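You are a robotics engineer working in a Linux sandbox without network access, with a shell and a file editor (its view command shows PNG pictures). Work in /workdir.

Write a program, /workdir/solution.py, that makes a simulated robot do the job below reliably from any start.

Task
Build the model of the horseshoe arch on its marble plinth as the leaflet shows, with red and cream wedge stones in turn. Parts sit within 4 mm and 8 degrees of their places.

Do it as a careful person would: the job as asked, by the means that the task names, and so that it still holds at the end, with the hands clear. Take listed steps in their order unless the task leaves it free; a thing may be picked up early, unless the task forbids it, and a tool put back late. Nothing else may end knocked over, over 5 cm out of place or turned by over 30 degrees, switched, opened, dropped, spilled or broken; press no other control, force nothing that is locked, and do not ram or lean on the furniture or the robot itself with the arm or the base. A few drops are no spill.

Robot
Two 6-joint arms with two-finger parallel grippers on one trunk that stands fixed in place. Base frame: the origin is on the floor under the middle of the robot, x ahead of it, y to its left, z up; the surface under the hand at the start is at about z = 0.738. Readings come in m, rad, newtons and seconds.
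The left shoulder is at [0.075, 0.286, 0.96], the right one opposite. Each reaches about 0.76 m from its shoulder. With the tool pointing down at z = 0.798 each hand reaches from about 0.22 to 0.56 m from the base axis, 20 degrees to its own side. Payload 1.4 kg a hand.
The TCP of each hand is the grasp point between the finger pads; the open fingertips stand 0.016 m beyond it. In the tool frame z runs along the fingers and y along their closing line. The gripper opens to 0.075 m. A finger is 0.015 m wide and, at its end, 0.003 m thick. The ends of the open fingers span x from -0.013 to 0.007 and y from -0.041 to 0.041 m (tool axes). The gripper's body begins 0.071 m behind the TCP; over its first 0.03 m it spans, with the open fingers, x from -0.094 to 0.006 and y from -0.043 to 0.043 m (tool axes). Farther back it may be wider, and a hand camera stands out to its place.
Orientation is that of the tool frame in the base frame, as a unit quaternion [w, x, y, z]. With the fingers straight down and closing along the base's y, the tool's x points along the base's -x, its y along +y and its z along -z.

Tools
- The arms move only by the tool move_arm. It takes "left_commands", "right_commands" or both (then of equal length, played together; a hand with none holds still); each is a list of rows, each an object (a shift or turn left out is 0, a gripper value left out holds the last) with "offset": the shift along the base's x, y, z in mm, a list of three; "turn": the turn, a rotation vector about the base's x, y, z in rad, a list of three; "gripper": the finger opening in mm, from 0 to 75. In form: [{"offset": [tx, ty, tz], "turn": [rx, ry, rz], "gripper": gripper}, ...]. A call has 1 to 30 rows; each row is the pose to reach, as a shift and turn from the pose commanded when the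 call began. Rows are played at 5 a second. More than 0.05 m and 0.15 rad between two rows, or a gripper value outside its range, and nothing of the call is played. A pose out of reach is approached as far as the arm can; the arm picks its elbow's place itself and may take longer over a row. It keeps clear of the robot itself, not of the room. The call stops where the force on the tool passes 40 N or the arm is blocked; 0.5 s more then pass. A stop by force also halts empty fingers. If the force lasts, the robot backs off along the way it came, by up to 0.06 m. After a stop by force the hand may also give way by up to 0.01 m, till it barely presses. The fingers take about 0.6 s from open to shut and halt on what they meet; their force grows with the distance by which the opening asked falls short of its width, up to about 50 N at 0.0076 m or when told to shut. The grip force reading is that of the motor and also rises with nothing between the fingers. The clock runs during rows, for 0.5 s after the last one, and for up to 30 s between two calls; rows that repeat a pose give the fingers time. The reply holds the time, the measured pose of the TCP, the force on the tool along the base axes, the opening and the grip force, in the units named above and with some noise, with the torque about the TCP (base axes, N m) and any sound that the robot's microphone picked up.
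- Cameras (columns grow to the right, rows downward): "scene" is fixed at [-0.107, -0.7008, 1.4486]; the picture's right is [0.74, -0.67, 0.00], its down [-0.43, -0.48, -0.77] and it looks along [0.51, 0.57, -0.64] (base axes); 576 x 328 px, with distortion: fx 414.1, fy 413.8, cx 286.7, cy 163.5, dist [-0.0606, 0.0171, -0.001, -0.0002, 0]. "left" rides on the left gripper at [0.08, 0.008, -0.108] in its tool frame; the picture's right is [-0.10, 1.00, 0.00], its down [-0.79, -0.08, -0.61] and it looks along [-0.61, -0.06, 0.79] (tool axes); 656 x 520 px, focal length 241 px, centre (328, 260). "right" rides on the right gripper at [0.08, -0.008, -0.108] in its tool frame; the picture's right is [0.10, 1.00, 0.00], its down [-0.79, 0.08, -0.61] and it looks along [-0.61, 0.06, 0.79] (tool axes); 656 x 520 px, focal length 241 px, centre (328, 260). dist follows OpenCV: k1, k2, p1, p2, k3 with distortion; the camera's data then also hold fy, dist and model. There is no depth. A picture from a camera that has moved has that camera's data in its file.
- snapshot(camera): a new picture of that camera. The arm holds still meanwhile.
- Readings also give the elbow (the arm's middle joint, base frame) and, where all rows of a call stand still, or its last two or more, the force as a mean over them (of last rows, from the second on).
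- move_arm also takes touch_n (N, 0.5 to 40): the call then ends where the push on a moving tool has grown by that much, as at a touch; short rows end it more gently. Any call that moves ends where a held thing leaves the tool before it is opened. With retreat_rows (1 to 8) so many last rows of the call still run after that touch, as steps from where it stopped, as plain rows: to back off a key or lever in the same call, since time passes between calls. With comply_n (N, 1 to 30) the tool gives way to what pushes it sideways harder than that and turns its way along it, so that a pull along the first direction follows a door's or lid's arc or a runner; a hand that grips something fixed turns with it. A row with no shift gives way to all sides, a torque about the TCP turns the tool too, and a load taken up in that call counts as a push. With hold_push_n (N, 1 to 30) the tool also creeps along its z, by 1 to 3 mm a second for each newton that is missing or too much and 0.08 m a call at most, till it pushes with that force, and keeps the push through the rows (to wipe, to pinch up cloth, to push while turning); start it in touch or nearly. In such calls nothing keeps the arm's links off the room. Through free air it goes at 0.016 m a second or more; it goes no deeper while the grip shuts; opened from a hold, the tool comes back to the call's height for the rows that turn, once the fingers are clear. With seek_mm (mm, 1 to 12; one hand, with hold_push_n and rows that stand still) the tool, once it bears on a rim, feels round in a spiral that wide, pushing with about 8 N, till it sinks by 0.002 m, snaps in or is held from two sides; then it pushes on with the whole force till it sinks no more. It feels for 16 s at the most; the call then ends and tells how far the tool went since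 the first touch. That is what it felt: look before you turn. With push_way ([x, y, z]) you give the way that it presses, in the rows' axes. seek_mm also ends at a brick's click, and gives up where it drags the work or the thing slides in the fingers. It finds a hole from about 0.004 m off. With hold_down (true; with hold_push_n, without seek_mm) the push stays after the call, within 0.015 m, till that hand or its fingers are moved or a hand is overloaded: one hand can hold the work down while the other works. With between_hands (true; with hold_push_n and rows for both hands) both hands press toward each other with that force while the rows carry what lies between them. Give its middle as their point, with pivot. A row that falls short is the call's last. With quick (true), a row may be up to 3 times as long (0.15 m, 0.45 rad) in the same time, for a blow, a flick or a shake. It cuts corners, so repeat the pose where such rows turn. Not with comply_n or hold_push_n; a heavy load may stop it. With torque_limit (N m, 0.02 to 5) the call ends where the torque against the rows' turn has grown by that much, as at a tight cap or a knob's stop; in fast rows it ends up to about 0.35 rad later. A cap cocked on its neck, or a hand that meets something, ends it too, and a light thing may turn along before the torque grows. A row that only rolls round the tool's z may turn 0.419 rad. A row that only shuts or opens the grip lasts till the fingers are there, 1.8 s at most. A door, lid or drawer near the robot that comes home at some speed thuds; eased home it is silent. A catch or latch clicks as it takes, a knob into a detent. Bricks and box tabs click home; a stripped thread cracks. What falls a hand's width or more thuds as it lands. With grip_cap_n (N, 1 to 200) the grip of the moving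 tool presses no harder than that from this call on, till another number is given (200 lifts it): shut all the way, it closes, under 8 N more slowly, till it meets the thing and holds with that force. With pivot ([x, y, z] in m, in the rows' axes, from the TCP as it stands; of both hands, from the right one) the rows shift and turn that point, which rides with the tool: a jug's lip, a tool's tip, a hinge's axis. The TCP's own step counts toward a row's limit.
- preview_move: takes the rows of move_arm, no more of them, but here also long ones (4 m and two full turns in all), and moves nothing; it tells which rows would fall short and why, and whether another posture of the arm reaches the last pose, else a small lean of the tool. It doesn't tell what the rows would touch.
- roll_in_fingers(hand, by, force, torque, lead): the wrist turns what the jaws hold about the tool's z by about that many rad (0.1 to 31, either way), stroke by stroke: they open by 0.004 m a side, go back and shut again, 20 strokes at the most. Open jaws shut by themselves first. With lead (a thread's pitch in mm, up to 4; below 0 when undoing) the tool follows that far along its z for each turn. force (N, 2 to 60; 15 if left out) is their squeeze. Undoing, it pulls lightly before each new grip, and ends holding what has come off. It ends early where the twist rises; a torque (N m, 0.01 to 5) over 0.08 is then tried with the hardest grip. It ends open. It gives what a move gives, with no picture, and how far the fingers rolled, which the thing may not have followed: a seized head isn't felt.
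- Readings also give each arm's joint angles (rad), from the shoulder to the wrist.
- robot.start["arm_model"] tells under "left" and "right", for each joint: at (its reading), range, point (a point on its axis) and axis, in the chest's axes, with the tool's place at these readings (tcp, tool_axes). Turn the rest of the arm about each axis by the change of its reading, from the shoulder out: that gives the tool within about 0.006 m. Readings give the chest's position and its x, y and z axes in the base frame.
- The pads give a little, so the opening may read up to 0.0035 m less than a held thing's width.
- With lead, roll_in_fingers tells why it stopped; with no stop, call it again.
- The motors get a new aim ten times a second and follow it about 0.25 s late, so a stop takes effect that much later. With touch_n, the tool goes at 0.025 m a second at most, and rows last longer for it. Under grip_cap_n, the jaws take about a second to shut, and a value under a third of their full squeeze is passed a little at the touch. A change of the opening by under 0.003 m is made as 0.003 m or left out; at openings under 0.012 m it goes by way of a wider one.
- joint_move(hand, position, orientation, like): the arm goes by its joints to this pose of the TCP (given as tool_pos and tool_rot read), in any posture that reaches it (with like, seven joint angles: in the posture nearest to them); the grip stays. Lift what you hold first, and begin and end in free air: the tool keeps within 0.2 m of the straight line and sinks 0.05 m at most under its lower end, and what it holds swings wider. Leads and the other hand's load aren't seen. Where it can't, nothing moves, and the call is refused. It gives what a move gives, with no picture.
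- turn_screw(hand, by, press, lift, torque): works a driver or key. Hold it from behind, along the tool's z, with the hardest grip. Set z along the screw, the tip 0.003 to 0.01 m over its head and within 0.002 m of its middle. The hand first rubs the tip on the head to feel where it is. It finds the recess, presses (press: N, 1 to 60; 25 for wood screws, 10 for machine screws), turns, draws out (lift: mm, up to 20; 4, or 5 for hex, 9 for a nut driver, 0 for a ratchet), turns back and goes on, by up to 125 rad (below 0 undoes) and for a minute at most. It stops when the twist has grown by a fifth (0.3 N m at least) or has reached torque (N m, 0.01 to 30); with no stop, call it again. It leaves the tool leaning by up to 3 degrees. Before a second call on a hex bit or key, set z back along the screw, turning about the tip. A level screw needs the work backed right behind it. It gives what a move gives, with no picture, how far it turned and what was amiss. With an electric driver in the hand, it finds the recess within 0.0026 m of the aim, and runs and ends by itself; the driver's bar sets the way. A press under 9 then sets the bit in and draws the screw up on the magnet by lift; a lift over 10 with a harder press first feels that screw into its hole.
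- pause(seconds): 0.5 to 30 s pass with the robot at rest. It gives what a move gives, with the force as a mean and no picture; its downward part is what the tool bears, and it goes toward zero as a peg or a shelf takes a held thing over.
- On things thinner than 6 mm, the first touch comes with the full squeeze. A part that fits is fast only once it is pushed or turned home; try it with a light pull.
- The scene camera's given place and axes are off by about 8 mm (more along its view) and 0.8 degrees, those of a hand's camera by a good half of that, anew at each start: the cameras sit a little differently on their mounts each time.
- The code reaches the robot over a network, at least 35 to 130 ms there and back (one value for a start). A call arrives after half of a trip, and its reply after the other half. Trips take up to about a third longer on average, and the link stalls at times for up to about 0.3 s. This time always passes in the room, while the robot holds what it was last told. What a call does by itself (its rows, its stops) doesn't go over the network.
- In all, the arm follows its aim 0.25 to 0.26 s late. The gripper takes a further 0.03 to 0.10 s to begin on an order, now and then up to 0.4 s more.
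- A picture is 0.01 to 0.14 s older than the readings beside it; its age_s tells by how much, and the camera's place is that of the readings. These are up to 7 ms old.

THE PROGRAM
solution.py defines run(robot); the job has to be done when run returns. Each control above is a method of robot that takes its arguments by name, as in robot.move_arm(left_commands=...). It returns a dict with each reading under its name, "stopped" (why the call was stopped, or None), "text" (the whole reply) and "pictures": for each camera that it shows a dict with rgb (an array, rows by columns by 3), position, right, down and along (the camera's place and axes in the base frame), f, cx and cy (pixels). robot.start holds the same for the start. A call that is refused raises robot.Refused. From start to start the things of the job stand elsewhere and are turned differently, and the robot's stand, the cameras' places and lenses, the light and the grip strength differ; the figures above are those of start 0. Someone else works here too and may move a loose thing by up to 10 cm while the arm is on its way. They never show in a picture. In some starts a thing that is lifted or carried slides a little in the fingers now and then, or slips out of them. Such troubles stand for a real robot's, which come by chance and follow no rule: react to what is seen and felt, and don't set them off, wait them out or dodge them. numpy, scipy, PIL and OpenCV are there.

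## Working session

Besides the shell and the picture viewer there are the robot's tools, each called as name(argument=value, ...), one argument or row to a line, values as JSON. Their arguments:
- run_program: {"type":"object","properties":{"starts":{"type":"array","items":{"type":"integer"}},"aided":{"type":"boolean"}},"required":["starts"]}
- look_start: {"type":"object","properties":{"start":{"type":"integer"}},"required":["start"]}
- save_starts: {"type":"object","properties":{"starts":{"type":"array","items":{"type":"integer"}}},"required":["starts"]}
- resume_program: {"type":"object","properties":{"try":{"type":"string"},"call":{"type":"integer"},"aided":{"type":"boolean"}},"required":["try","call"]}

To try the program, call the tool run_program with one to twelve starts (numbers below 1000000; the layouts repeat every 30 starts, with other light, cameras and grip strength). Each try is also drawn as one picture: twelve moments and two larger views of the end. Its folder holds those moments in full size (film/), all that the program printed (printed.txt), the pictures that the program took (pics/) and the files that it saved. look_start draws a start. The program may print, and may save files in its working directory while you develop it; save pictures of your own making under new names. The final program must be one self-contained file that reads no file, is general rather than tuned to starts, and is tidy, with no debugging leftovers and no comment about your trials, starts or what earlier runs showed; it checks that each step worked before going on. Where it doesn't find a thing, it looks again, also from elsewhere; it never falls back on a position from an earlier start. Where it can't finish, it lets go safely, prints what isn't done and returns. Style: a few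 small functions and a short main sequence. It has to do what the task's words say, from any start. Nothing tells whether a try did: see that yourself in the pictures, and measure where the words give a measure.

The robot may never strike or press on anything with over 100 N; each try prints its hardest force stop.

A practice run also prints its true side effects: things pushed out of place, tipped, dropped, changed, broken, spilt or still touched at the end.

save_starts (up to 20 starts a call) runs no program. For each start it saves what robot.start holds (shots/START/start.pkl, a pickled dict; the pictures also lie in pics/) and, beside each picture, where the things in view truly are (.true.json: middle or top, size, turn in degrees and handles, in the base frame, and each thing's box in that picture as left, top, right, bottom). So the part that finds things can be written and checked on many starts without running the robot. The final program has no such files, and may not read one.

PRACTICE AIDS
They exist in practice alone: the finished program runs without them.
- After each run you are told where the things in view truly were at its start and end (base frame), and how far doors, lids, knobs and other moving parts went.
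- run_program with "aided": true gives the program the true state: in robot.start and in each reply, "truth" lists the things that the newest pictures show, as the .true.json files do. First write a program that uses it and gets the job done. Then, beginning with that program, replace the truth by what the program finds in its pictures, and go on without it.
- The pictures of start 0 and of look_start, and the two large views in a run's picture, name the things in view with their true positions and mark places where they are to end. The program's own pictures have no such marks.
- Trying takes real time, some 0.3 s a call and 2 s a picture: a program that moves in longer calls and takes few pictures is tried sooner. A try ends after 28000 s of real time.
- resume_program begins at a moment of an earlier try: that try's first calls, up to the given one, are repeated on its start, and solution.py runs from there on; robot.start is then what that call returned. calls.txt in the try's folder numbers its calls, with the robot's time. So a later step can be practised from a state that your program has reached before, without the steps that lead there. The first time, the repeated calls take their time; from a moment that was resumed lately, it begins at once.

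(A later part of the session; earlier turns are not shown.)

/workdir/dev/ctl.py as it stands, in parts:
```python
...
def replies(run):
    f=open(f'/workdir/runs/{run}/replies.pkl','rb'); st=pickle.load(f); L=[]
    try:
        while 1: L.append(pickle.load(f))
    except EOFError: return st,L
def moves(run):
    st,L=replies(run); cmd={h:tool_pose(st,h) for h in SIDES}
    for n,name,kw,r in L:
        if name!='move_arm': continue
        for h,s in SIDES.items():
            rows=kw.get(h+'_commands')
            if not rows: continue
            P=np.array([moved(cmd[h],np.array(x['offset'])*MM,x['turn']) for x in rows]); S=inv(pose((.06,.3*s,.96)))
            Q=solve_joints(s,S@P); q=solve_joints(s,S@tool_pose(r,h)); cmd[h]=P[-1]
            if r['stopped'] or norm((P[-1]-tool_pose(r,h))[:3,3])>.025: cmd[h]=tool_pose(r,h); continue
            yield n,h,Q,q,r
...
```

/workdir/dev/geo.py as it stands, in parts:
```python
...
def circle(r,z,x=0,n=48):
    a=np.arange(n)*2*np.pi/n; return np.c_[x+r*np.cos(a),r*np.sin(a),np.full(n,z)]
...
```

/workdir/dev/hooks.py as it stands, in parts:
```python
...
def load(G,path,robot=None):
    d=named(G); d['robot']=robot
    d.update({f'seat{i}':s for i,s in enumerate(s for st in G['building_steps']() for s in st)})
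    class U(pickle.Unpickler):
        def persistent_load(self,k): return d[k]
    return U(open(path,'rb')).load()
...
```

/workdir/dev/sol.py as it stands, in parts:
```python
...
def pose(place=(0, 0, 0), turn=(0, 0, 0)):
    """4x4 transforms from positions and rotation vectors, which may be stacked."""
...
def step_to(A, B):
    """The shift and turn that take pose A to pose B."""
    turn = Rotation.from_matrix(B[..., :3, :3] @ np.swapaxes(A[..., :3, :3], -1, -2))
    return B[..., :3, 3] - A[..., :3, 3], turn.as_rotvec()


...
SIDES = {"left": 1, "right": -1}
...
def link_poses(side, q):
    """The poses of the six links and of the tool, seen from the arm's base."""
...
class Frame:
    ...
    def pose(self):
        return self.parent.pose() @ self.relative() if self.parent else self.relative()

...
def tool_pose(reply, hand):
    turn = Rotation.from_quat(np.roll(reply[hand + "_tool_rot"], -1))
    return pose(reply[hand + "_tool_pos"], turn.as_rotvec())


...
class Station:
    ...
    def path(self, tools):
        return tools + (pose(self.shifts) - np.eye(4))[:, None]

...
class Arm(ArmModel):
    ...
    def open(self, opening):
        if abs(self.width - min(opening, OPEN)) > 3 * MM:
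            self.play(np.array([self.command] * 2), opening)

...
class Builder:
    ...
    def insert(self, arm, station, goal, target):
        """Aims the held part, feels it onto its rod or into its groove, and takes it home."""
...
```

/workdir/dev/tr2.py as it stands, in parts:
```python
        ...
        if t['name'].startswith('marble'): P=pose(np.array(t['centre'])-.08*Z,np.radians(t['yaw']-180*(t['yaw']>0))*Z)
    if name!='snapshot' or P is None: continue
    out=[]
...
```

run_program(
  starts=[0,12],
  aided=true,
)

```text
start 0: the program ran to its end; ended at 319 s after 110 calls; force stops 0; side effects: none; picture: runs/016_start0/film.png
truly, at the start (base frame, m): marble plinth middle [0.475, -0.041, 0.818], turned 88.0 degrees; column foot middle [0.228, 0.153, 0.746], turned -4.0 degrees; column shaft middle [0.297, -0.111, 0.773], turned -164.0 degrees; column capital middle [0.319, 0.173, 0.75], turned 177.0 degrees; springer block middle [0.588, 0.163, 0.756], turned 98.0 degrees; column foot middle [0.558, -0.441, 0.746], turned -87.0 degrees; column shaft middle [0.418, -0.517, 0.773], turned -31.0 degrees; column capital middle [0.407, -0.227, 0.75], turned -112.0 degrees; springer block middle [0.375, -0.37, 0.756], turned -90.0 degrees; tympanum panel middle [0.506, 0.279, 0.782], turned 20.0 degrees; red wedge stone middle [0.243, 0.079, 0.751], turned -70.0 degrees; cream wedge stone middle [0.338, -0.203, 0.751], turned -78.0 degrees; red wedge stone middle [0.481, 0.166, 0.751], turned -64.0 degrees; cream wedge stone middle [0.337, -0.277, 0.751], turned -79.0 degrees; red wedge stone middle [0.361, -0.052, 0.751], turned -58.0 degrees; cream wedge stone middle [0.387, 0.066, 0.751], turned -92.0 degrees
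truly, at the end (base frame, m): marble plinth middle [0.475, -0.041, 0.818], turned 88.0 degrees; column foot middle [0.228, 0.153, 0.746], turned -4.0 degrees; column shaft middle [0.297, -0.111, 0.773], turned -164.0 degrees; column capital middle [0.319, 0.173, 0.75], turned 177.0 degrees; springer block middle [0.588, 0.163, 0.756], turned 98.0 degrees; column foot middle [0.558, -0.441, 0.746], turned -87.0 degrees; column shaft middle [0.418, -0.517, 0.773], turned -31.0 degrees; column capital middle [0.407, -0.227, 0.75], turned -112.0 degrees; springer block middle [0.375, -0.37, 0.756], turned -90.0 degrees; tympanum panel middle [0.506, 0.279, 0.782], turned 20.0 degrees; red wedge stone middle [0.243, 0.079, 0.751], turned -70.0 degrees; cream wedge stone middle [0.338, -0.203, 0.751], turned -78.0 degrees; red wedge stone middle [0.481, 0.166, 0.751], turned -64.0 degrees; cream wedge stone middle [0.337, -0.277, 0.751], turned -79.0 degrees; red wedge stone middle [0.361, -0.052, 0.751], turned -58.0 degrees; cream wedge stone middle [0.387, 0.066, 0.751], turned -92.0 degrees

start 12: the program ran to its end; ended at 321 s after 110 calls; force stops 0; side effects: none; picture: runs/016_start12/film.png
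truly, at the start (base frame, m): marble plinth middle [0.484, 0.04, 0.813], turned -85.0 degrees; column foot middle [0.367, 0.325, 0.741], turned 50.0 degrees; column shaft middle [0.488, 0.259, 0.768], turned -43.0 degrees; column capital middle [0.528, 0.338, 0.745], turned -137.0 degrees; springer block middle [0.654, 0.36, 0.751], turned -40.0 degrees; column foot middle [0.434, -0.343, 0.741], turned -101.0 degrees; column shaft middle [0.596, -0.113, 0.768], turned 47.0 degrees; column capital middle [0.511, -0.171, 0.745], turned 88.0 degrees; springer block middle [0.65, -0.306, 0.751], turned 42.0 degrees; tympanum panel middle [0.448, 0.424, 0.777], turned -97.0 degrees; red wedge stone middle [0.381, 0.226, 0.745], turned -72.0 degrees; cream wedge stone middle [0.432, -0.151, 0.745], turned -91.0 degrees; red wedge stone middle [0.629, 0.241, 0.745], turned -70.0 degrees; cream wedge stone middle [0.418, -0.27, 0.745], turned -67.0 degrees; red wedge stone middle [0.379, -0.071, 0.745], turned -76.0 degrees; cream wedge stone middle [0.439, 0.229, 0.745], turned -91.0 degrees
truly, at the end (base frame, m): marble plinth middle [0.484, 0.04, 0.813], turned -85.0 degrees; column foot middle [0.367, 0.325, 0.741], turned 50.0 degrees; column shaft middle [0.488, 0.259, 0.768], turned -43.0 degrees; column capital middle [0.528, 0.338, 0.745], turned -137.0 degrees; springer block middle [0.654, 0.36, 0.751], turned -40.0 degrees; column foot middle [0.434, -0.343, 0.741], turned -101.0 degrees; column shaft middle [0.596, -0.113, 0.768], turned 47.0 degrees; column capital middle [0.511, -0.171, 0.745], turned 88.0 degrees; springer block middle [0.65, -0.306, 0.751], turned 42.0 degrees; tympanum panel middle [0.448, 0.424, 0.777], turned -97.0 degrees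; red wedge stone middle [0.381, 0.226, 0.745], turned -72.0 degrees; cream wedge stone middle [0.432, -0.151, 0.745], turned -91.0 degrees; red wedge stone middle [0.629, 0.241, 0.745], turned -70.0 degrees; cream wedge stone middle [0.418, -0.27, 0.745], turned -67.0 degrees; red wedge stone middle [0.379, -0.071, 0.745], turned -76.0 degrees; cream wedge stone middle [0.439, 0.229, 0.745], turned -91.0 degrees
```

```bash
cd /workdir && cat > dev/ctl2.py <<'E'
import sys,pickle,glob; sys.path.insert(0,'/workdir/dev')
from sol import *
np.set_printoptions(precision=1,suppress=True,linewidth=220)
im=np.full((4*200,6*200,3),255,np.uint8); row=0
for f in sorted(glob.glob(f'/workdir/runs/{sys.argv[1]}_*/ctl.pkl')):
    L=pickle.load(open(f,'rb'))
    for h,s in SIDES.items():
        R=[(Q[-1],q[h]) for t,Q,q,r in L if t=='ramp']
        if R:
            c,q=np.array(R).transpose(1,0,2); m=(c.max(0)+c.min(0))/2
            for j in range(6):
                p=np.c_[100+200*j+(c-m)[:,j]*3500,100+200*row-(q-m)[:,j]*3500].astype(int); cv2.line(im,(200*j,200*row+200),(200*j+200,200*row),(200,200,200)); cv2.polylines(im,[p],0,(255,0,0))
                for x in p: cv2.circle(im,tuple(x),2,(0,0,255),-1)
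        row+=1
        for n in sorted({t for t,*_ in L}-{'to','ramp'}):
            I=[i for i,l in enumerate(L) if l[0]==n]
            e=np.array([L[i][2][h]-L[i][1][-1] for i in I])*1e3; d=np.array([(link_poses(s,L[i][2][h])-link_poses(s,L[i][1][-1]))[-1,:3,3] for i in I])*1e3
            print(f[14:25],h[0],n,'mean',e.mean(0),'sd',e.std(0),'xyz',d.mean(0),d.std(0),'t %.1f'%np.mean([L[i][3]['time']-L[i-1][3]['time'] for i in I]))
cv2.imwrite('/workdir/tmp/m.png',im)
E
python dev/ctl2.py 016
```

```text
016_start0/ l a mean [ 0.5  0.8 -4.7  5.2  0.8  0.8] sd [0.6 2.3 4.1 3.7 1.3 2.1] xyz [-0.2 -0.2  0.7] [0.3 0.4 0.7] t 3.6
016_start0/ l b mean [ 0.1 -1.2  0.5  1.3  0.6  1.6] sd [1.  2.2 5.8 4.  1.9 2.1] xyz [-0.4 -0.2  0.3] [0.4 0.5 1. ] t 3.5
016_start0/ l c mean [ 0.7  1.7 -4.9  5.   1.2  2. ] sd [0.8 1.6 3.6 2.7 1.8 2.3] xyz [-0.1 -0.3  0.3] [0.3 0.4 0.5] t 6.4
016_start0/ l d mean [ 0.1  1.5 -3.4  4.   0.3  0.8] sd [0.9 3.2 8.4 6.7 1.3 2. ] xyz [-0.2 -0.1  0. ] [0.2 0.4 1.6] t 6.4
016_start0/ l e mean [ 0.6  2.3 -2.6  3.1  1.2  0.6] sd [0.6 1.6 3.5 3.3 1.8 2.6] xyz [-0.1 -0.2 -0.6] [0.1 0.3 0.8] t 3.6
016_start0/ l f mean [ 0.7  1.1 -2.6  2.9  1.7  2.8] sd [0.5 2.1 5.2 4.5 0.8 2.8] xyz [-0.1 -0.2 -0. ] [0.3 0.3 0.9] t 6.4
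016_start0/ l g mean [ 0.4  1.  -2.7  3.7  1.9  2.8] sd [0.7 3.3 6.7 6.  1.5 2.3] xyz [-0.3 -0.1 -0. ] [0.4 0.3 1.3] t 4.0
016_start0/ r a mean [ 0.9  1.5 -1.   0.8 -0.2  1.9] sd [0.8 2.9 5.7 3.9 2.2 2.3] xyz [ 0.1  0.5 -0.5] [0.5 0.3 1. ] t 3.6
016_start0/ r b mean [-0.   1.6 -2.5  1.4 -0.5  1.5] sd [1.1 2.1 4.3 3.2 1.8 2.3] xyz [ 0.1  0.  -0. ] [0.4 0.3 1. ] t 3.5
016_start0/ r c mean [ 0.2  0.9  1.9 -0.6 -0.6  1.6] sd [0.8 1.7 4.3 3.2 1.1 2.1] xyz [-0.2  0.3 -0.9] [0.2 0.4 1. ] t 6.4
016_start0/ r d mean [ 0.9  3.  -4.   3.4 -0.8  0. ] sd [1.2 3.1 5.2 3.6 1.3 2.1] xyz [ 0.2  0.5 -0.4] [0.3 0.5 1.4] t 6.4
016_start0/ r e mean [0.7 0.  0.  0.4 1.  1.4] sd [0.7 1.6 4.  3.4 1.7 1.9] xyz [-0.   0.3 -0.1] [0.2 0.3 1.6] t 3.6
016_start0/ r f mean [ 0.9 -0.2 -0.2  1.1  0.5  1.2] sd [0.7 2.5 2.8 2.1 1.2 2.4] xyz [-0.1  0.5  0. ] [0.3 0.2 0.9] t 6.4
016_start0/ r g mean [ 0.3  0.9 -2.6  3.8  0.4  0.9] sd [1.1 1.3 3.3 3.4 2.  2.3] xyz [-0.3  0.2  0.1] [0.4 0.5 0.8] t 4.0
016_start12 l a mean [ 0.5 -1.3  4.7 -2.1 -0.8  1.7] sd [0.8 2.2 8.5 6.8 1.9 2.4] xyz [-0.4 -0.6 -0.7] [0.3 0.3 1.6] t 3.6
016_start12 l b mean [ 0.4 -2.6  5.6 -3.3 -0.6  2.8] sd [1.1 2.2 3.  3.7 1.8 3.5] xyz [-0.3 -0.6 -0.3] [0.4 0.4 1.1] t 3.6
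016_start12 l c mean [ 0.7 -1.1  0.9  0.8  1.1  2.5] sd [0.8 2.6 3.9 4.4 1.3 2.5] xyz [-0.3 -0.4  0.1] [0.4 0.2 0.9] t 6.4
016_start12 l d mean [ 0.3 -0.5  2.1 -0.2  0.1  1.5] sd [0.6 2.7 7.2 5.  2.3 2. ] xyz [-0.3 -0.3 -0.4] [0.5 0.3 1.7] t 6.4
016_start12 l e mean [ 0.3 -2.2  5.6 -3.5 -0.3  3.8] sd [0.6 1.  4.4 2.2 1.3 2. ] xyz [-0.3 -0.5 -0.5] [0.5 0.3 1.1] t 3.6
016_start12 l f mean [ 0.1 -1.8  2.3 -1.2 -1.3  2.3] sd [0.7 1.3 3.3 2.7 1.9 2.7] xyz [-0.2 -0.4  0.3] [0.2 0.2 0.9] t 6.4
016_start12 l g mean [ 0.3 -1.3 -0.5  2.7  1.5  1.8] sd [0.5 3.7 5.2 4.2 2.1 1.3] xyz [-0.5 -0.2  0.5] [0.5 0.3 0.5] t 4.0
016_start12 r a mean [ 0.2 -2.7  7.5 -5.5 -0.2  1.3] sd [0.4 2.5 3.9 2.6 1.9 1.1] xyz [-0.2  0.3 -0.7] [0.3 0.4 0.8] t 3.6
016_start12 r b mean [ 0.8 -3.4  8.3 -6.5  1.   2.6] sd [0.6 2.5 3.5 2.3 1.8 1.2] xyz [-0.2  0.4 -0.7] [0.4 0.2 1.3] t 3.6
016_start12 r c mean [ 0.4 -2.5  9.4 -7.2  0.5  3. ] sd [0.7 1.  6.6 5.2 2.3 1.7] xyz [-0.2  0.3 -1.3] [0.3 0.2 1.5] t 6.4
016_start12 r d mean [ 0.1 -0.8  3.4 -2.7  1.6  0.8] sd [1.2 3.1 4.9 3.4 2.8 1.2] xyz [-0.1 -0.2 -0.6] [0.4 0.3 1. ] t 6.4
016_start12 r e mean [ 1.7 -1.9  2.8 -3.2  2.8  2.7] sd [1.4 3.  4.6 3.4 1.7 2.6] xyz [0.2 0.5 0.1] [0.3 0.6 1.4] t 3.6
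016_start12 r f mean [ 0.3 -1.9  6.8 -6.1  0.2  3.1] sd [1.4 1.9 4.2 2.8 2.8 1.7] xyz [-0.   0.2 -0.9] [0.3 0.5 0.7] t 6.4
016_start12 r g mean [ 0.9 -3.4  8.3 -5.8  2.8  1.7] sd [1.2 1.6 5.6 4.6 2.7 1.2] xyz [-0.3  0.2 -0.8] [0.4 0.4 1.7] t 4.0
```

View /workdir/tmp/m.png

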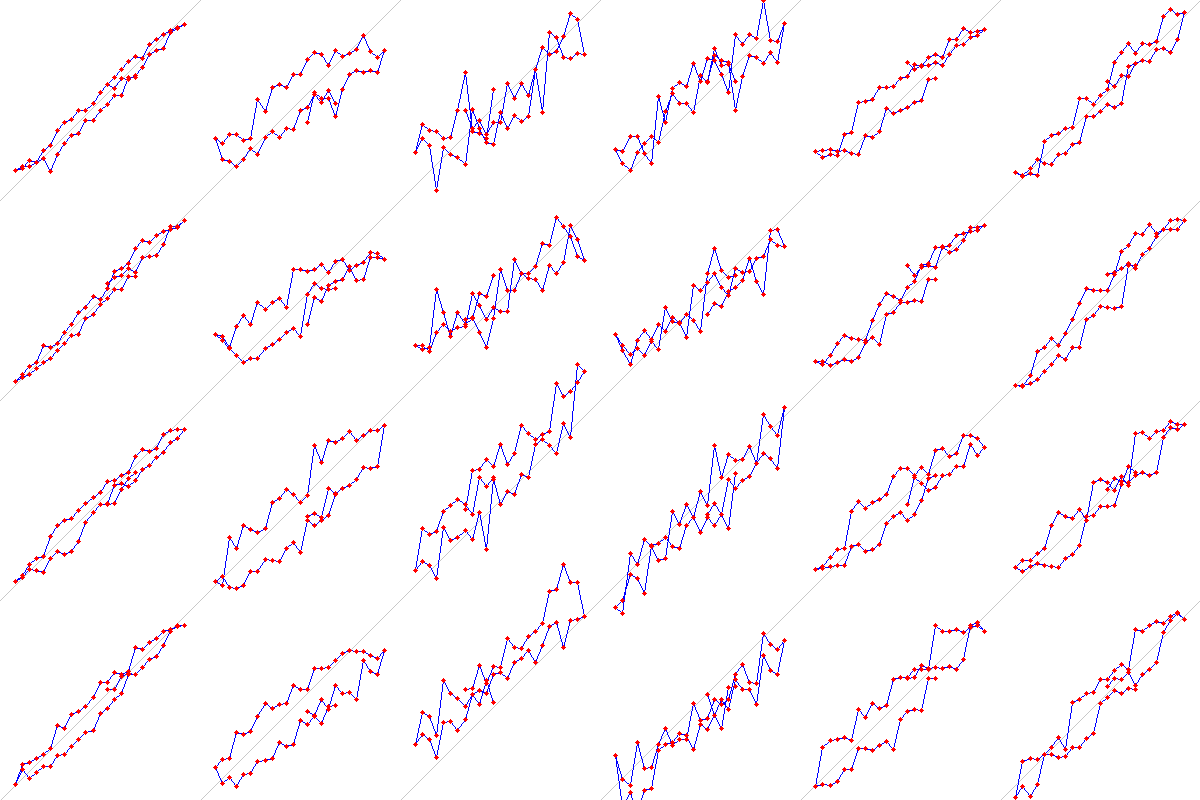

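```bash
cd /workdir && sed -i "s/^    for h,s in SIDES.items():/    L=[(t,Q,{h:np.delete(r[h+'_joint angles'],2) for h in SIDES},r) for t,Q,q,r in L]\n    for h,s in SIDES.items():/" dev/ctl2.py && python dev/ctl2.py 016 | cut -c10- | grep -E " (a|b|e|f|g) "; python - <<'E'
import sys,pickle; sys.path.insert(0,'/workdir/dev')
from sol import *
np.set_printoptions(precision=2,suppress=True,linewidth=220)
for r in ('0','12'):
  L=pickle.load(open(f'/workdir/runs/016_start{r}/ctl.pkl','rb'))
  for h,s in SIDES.items():
    d=np.array([np.concatenate(step_to(pose((.06,.3*s,.96))@link_poses(s,np.delete(l[3][h+'_joint angles'],2))[-1],tool_pose(l[3],h))) for l in L])*1e3
    print(d.mean(0),d.std(0))
print({k:v for k,v in L[20][3].items() if k not in('pictures','truth','text')})
E
```

```text
0/ l a mean [ 0.5  0.2 -3.5  5.   0.6  0.7] sd [0.8 2.1 4.4 3.6 1.5 1.8] xyz [-0.4 -0.4  0.6] [0.3 0.5 0.7] t 3.6
0/ l b mean [-0.1 -1.5  0.4  1.5  1.2  1.6] sd [1.1 2.6 6.3 4.6 1.5 2.3] xyz [-0.5 -0.   0.4] [0.4 0.7 1.2] t 3.5
0/ l e mean [ 0.7  1.9 -1.8  2.9  1.3  0.8] sd [0.9 1.9 3.7 3.4 1.7 2. ] xyz [-0.2 -0.3 -0.6] [0.3 0.4 1. ] t 3.6
0/ l f mean [ 0.3  0.7 -2.3  3.   1.9  2.8] sd [0.6 1.9 4.4 3.9 1.  2.5] xyz [-0.3 -0.1  0.1] [0.3 0.3 1. ] t 6.4
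0/ l g mean [ 0.1  1.4 -4.1  5.   1.6  1.8] sd [0.8 2.7 5.5 5.2 2.2 2.6] xyz [-0.4  0.   0.1] [0.4 0.5 1.3] t 4.0
0/ r a mean [ 0.9  2.  -0.9  1.  -0.2  2. ] sd [1.  2.1 4.8 3.1 1.3 1.9] xyz [ 0.1  0.5 -0.7] [0.4 0.5 1. ] t 3.6
0/ r b mean [ 0.   1.1 -2.   1.3 -0.2  1.6] sd [1.3 1.7 3.6 2.  1.2 1.3] xyz [0.1 0.  0. ] [0.5 0.4 1.2] t 3.5
0/ r e mean [ 0.4 -0.2  0.6  0.6  1.3  1.3] sd [0.9 1.5 4.5 3.3 1.5 1.5] xyz [-0.2  0.2 -0.2] [0.2 0.4 1.6] t 3.6
0/ r f mean [ 0.8  0.8 -1.9  2.7  0.4  0.8] sd [0.5 2.7 3.3 2.5 0.8 2.5] xyz [-0.1  0.5 -0. ] [0.3 0.3 0.9] t 6.4
0/ r g mean [ 0.2 -0.2 -0.7  2.4  0.9  1.9] sd [0.9 1.6 2.9 3.2 1.9 2.2] xyz [-0.4  0.2  0.1] [0.4 0.3 0.8] t 4.0
12 l a mean [ 0.2 -1.5  4.7 -2.2 -0.7  1.7] sd [1.  1.7 7.  5.1 1.3 2.5] xyz [-0.4 -0.4 -0.6] [0.3 0.5 1.6] t 3.6
12 l b mean [-0.1 -2.3  5.1 -3.2 -1.2  2.3] sd [1.5 2.8 2.  2.  1.5 3.2] xyz [-0.3 -0.3 -0.2] [0.5 0.6 1.3] t 3.6
12 l e mean [-0.1 -1.6  4.4 -2.6 -0.2  3.3] sd [0.8 1.6 4.3 2.2 1.3 1.9] xyz [-0.4 -0.2 -0.5] [0.5 0.3 1.1] t 3.6
12 l f mean [ 0.2 -2.2  2.8 -1.7 -0.9  2.5] sd [0.6 1.5 2.8 2.3 1.9 2.6] xyz [-0.2 -0.4  0.3] [0.3 0.4 0.8] t 6.4
12 l g mean [ 0.2 -1.8  0.3  1.6  1.1  2.3] sd [0.6 2.9 3.2 2.2 2.7 1.6] xyz [-0.5 -0.2  0.6] [0.5 0.3 0.5] t 4.0
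12 r a mean [ 0.  -2.8  7.3 -5.9 -0.7  1.4] sd [0.8 1.9 3.8 1.7 1.4 1.1] xyz [-0.1  0.2 -0.5] [0.4 0.5 0.8] t 3.6
12 r b mean [ 0.5 -4.   9.1 -7.   0.3  2.7] sd [0.8 2.5 3.9 2.7 1.3 1.4] xyz [-0.2  0.4 -0.5] [0.4 0.3 1.3] t 3.6
12 r e mean [ 1.9 -1.8  1.9 -2.4  2.7  2. ] sd [1.8 2.5 5.1 4.  1.9 2.3] xyz [0.2 0.6 0.3] [0.3 0.9 1.1] t 3.6
12 r f mean [ 0.6 -1.5  6.8 -5.5  0.4  3. ] sd [1.3 1.6 3.2 2.8 1.7 1. ] xyz [-0.1  0.4 -1.1] [0.5 0.5 0.7] t 6.4
12 r g mean [ 1.  -3.6  8.4 -5.6  2.1  1.1] sd [0.9 1.8 5.3 4.7 2.6 1.7] xyz [-0.3  0.4 -0.7] [0.3 0.4 1.4] t 4.0
[ 0.02 -0.02 -0.04 -0.3   0.08 -0.06] [0.22 0.34 0.35 1.09 1.25 1.09]
[ 0.04  0.02  0.03  0.03 -0.26  0.2 ] [0.22 0.33 0.34 1.01 1.18 1.24]
[ 0.04 -0.05 -0.01 -0.06 -0.03 -0.  ] [0.21 0.34 0.38 1.07 1.26 1.  ]
[ 0.01 -0.01 -0.04 -0.01  0.22 -0.05] [0.18 0.31 0.35 1.13 1.34 1.24]
{'stopped': None, 'time': 22.9, 'left_tool_pos': [0.552, 0.4434, 0.9807], 'left_tool_rot': [0.355, 0.285, 0.882, -0.121], 'left_force': [-0.1, -1.6, -2.5], 'left_moment': [0.06, -0.04, 0.05], 'left_width': 0.075, 'left_gripper_force': 0.1, 'left_joint angles': [-0.428, 0.677, 0.0, 1.007, 1.019, 0.915, -0.901], 'left_elbow': [0.229, 0.377, 1.1658], 'right_tool_pos': [0.5521, -0.4434, 0.9811], 'right_tool_rot': [0.357, -0.284, 0.882, 0.119], 'right_force': [2.9, -1.8, 1.1], 'right_moment': [-0.02, 0.03, -0.03], 'right_width': 0.075, 'right_gripper_force': 0.1, 'right_joint angles': [-0.428, 0.674, 0.0, 1.012, 1.014, 0.915, -0.899], 'right_elbow': [0.228, -0.3768, 1.166], "left joints allow a turn about the tool's z of": [1.047, -2.967], "right joints allow a turn about the tool's z of": [2.967, -1.047], 'chest position': [-0.0, -0.0001, 0.9602], 'chest axes': [[1.0, 0.0, 0.0], [0.0, 1.0, 0.0], [0.0, 0.0, 1.0]]}
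```

View /workdir/tmp/m.png

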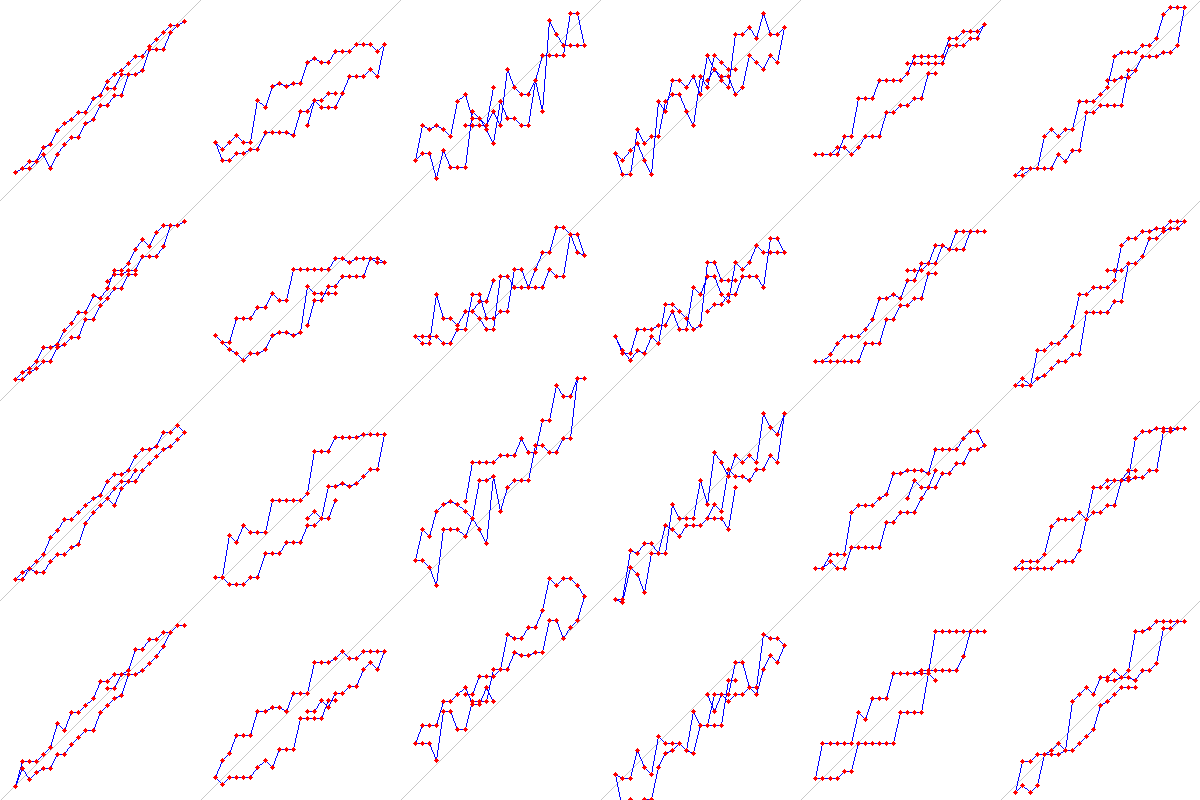

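```bash
cd /workdir/dev && python - <<'E'
from ctl import *
for run in ('015_start9','015_start12','015_start0'):
    st,L=replies(run); last={}; D=[]; O=[]; Sn=[]
    for n,name,kw,r in L:
        if name=='move_arm' or 'left_tool_pos' in r:
            for h in SIDES:
                rows=kw.get(h+'_commands')
                p=np.r_[r[h+'_tool_pos'],np.delete(r[h+'_joint angles'],2)]*1e3
                if rows and all(norm(x['offset'])<1e-6 for x in rows) and rows[0].get('gripper',0)>0 and h in last: D.append(np.r_[p-last[h],np.degrees(p[5]*1e-3)])
                if not rows and h in last and name=='move_arm': O.append(p-last[h])
                if name=='snapshot' and kw['camera']==h: Sn.append(p-last[h])
                last[h]=p
    D=np.array(D); print(run,'open',np.sqrt((D[D[:,-1]>85]**2).mean(0)),'\n other hand',np.std(O,0),'\n snap',np.std(Sn,0) if Sn else '')
    if run=='015_start12': print(D[D[:,-1]<85])
E
```

```text
015_start9 open [  0.6   0.6   1.1   1.6   2.2   4.1   4.3   2.4   2.  115.8] 
 other hand [0.  0.  0.  0.2 0.2 0.2 0.1 0.3 0.1] 
 snap 
015_start12 open [  0.5   0.3   0.4   1.2   2.3   3.6   4.2   1.9   1.2 116.4] 
 other hand [0.  0.  0.  0.2 0.  0.  0.1 0.2 0.3] 
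 snap 
[[ -0.6   0.6   0.1   0.    0.    0.    0.   -5.    0.   81.1]
 [  1.7   0.3  -0.4   0.    4.   -2.   -7.    2.    0.   65. ]
 [  1.1   0.9   1.1   0.    0.   -4.   -2.    0.    0.   78.4]
 [  1.1   0.7   0.   -2.    3.   -5.    2.    0.   -3.   77.8]
 [ -0.1   0.1  -0.3   0.    0.    0.    0.    0.    0.   73.9]
 [  0.4   0.5   0.8   0.    0.   -3.    3.    0.    0.   63.3]
 [ -1.1   0.4  -2.6   0.    0.    7.   -6.    0.    0.   67.5]
 [  1.2   0.2   2.1  -1.    0.   -5.    0.   -3.    0.   53.4]
 [  0.3  -0.7   0.7   0.   -3.    5.   -9.    0.    0.   62.9]
 [ -0.1  -0.1  -0.1   0.    0.    0.    0.    0.    2.   60.3]
 [  0.    0.3  -1.1   0.   -5.   14.  -14.    0.    0.   55.8]
 [  1.2  -0.6   0.8   0.    2.   -9.    1.    0.   -4.   38.8]
 [  0.5  -0.3  -0.3   2.    0.    2.   -4.    0.    0.   78.1]
 [  0.1   0.1   0.   -2.    0.    0.    0.    0.    0.   60. ]
 [  0.5  -0.1  -0.5   0.    0.    4.   -5.    2.    0.   64.5]
 [  0.5   0.6   0.4   0.    0.    0.   -3.    0.    0.   57.7]
 [  0.    1.    2.9  -2.    0.   -7.    2.   -9.   -2.   53. ]
 [  0.2  -0.4   2.2   0.    0.   -7.    3.    0.    0.   52.2]
 [  0.    0.    0.    0.    0.    0.    0.    0.    2.   67.2]
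 [  0.7   0.4   3.6   0.    0.  -12.    5.   -2.    0.   46.4]]
015_start0 open [  0.5   0.5   1.1   0.9   1.3   3.2   3.4   1.4   1.  116.4] 
 other hand [0.  0.1 0.  0.1 0.2 0.2 0.  0.1 0.3] 
 snap 
```

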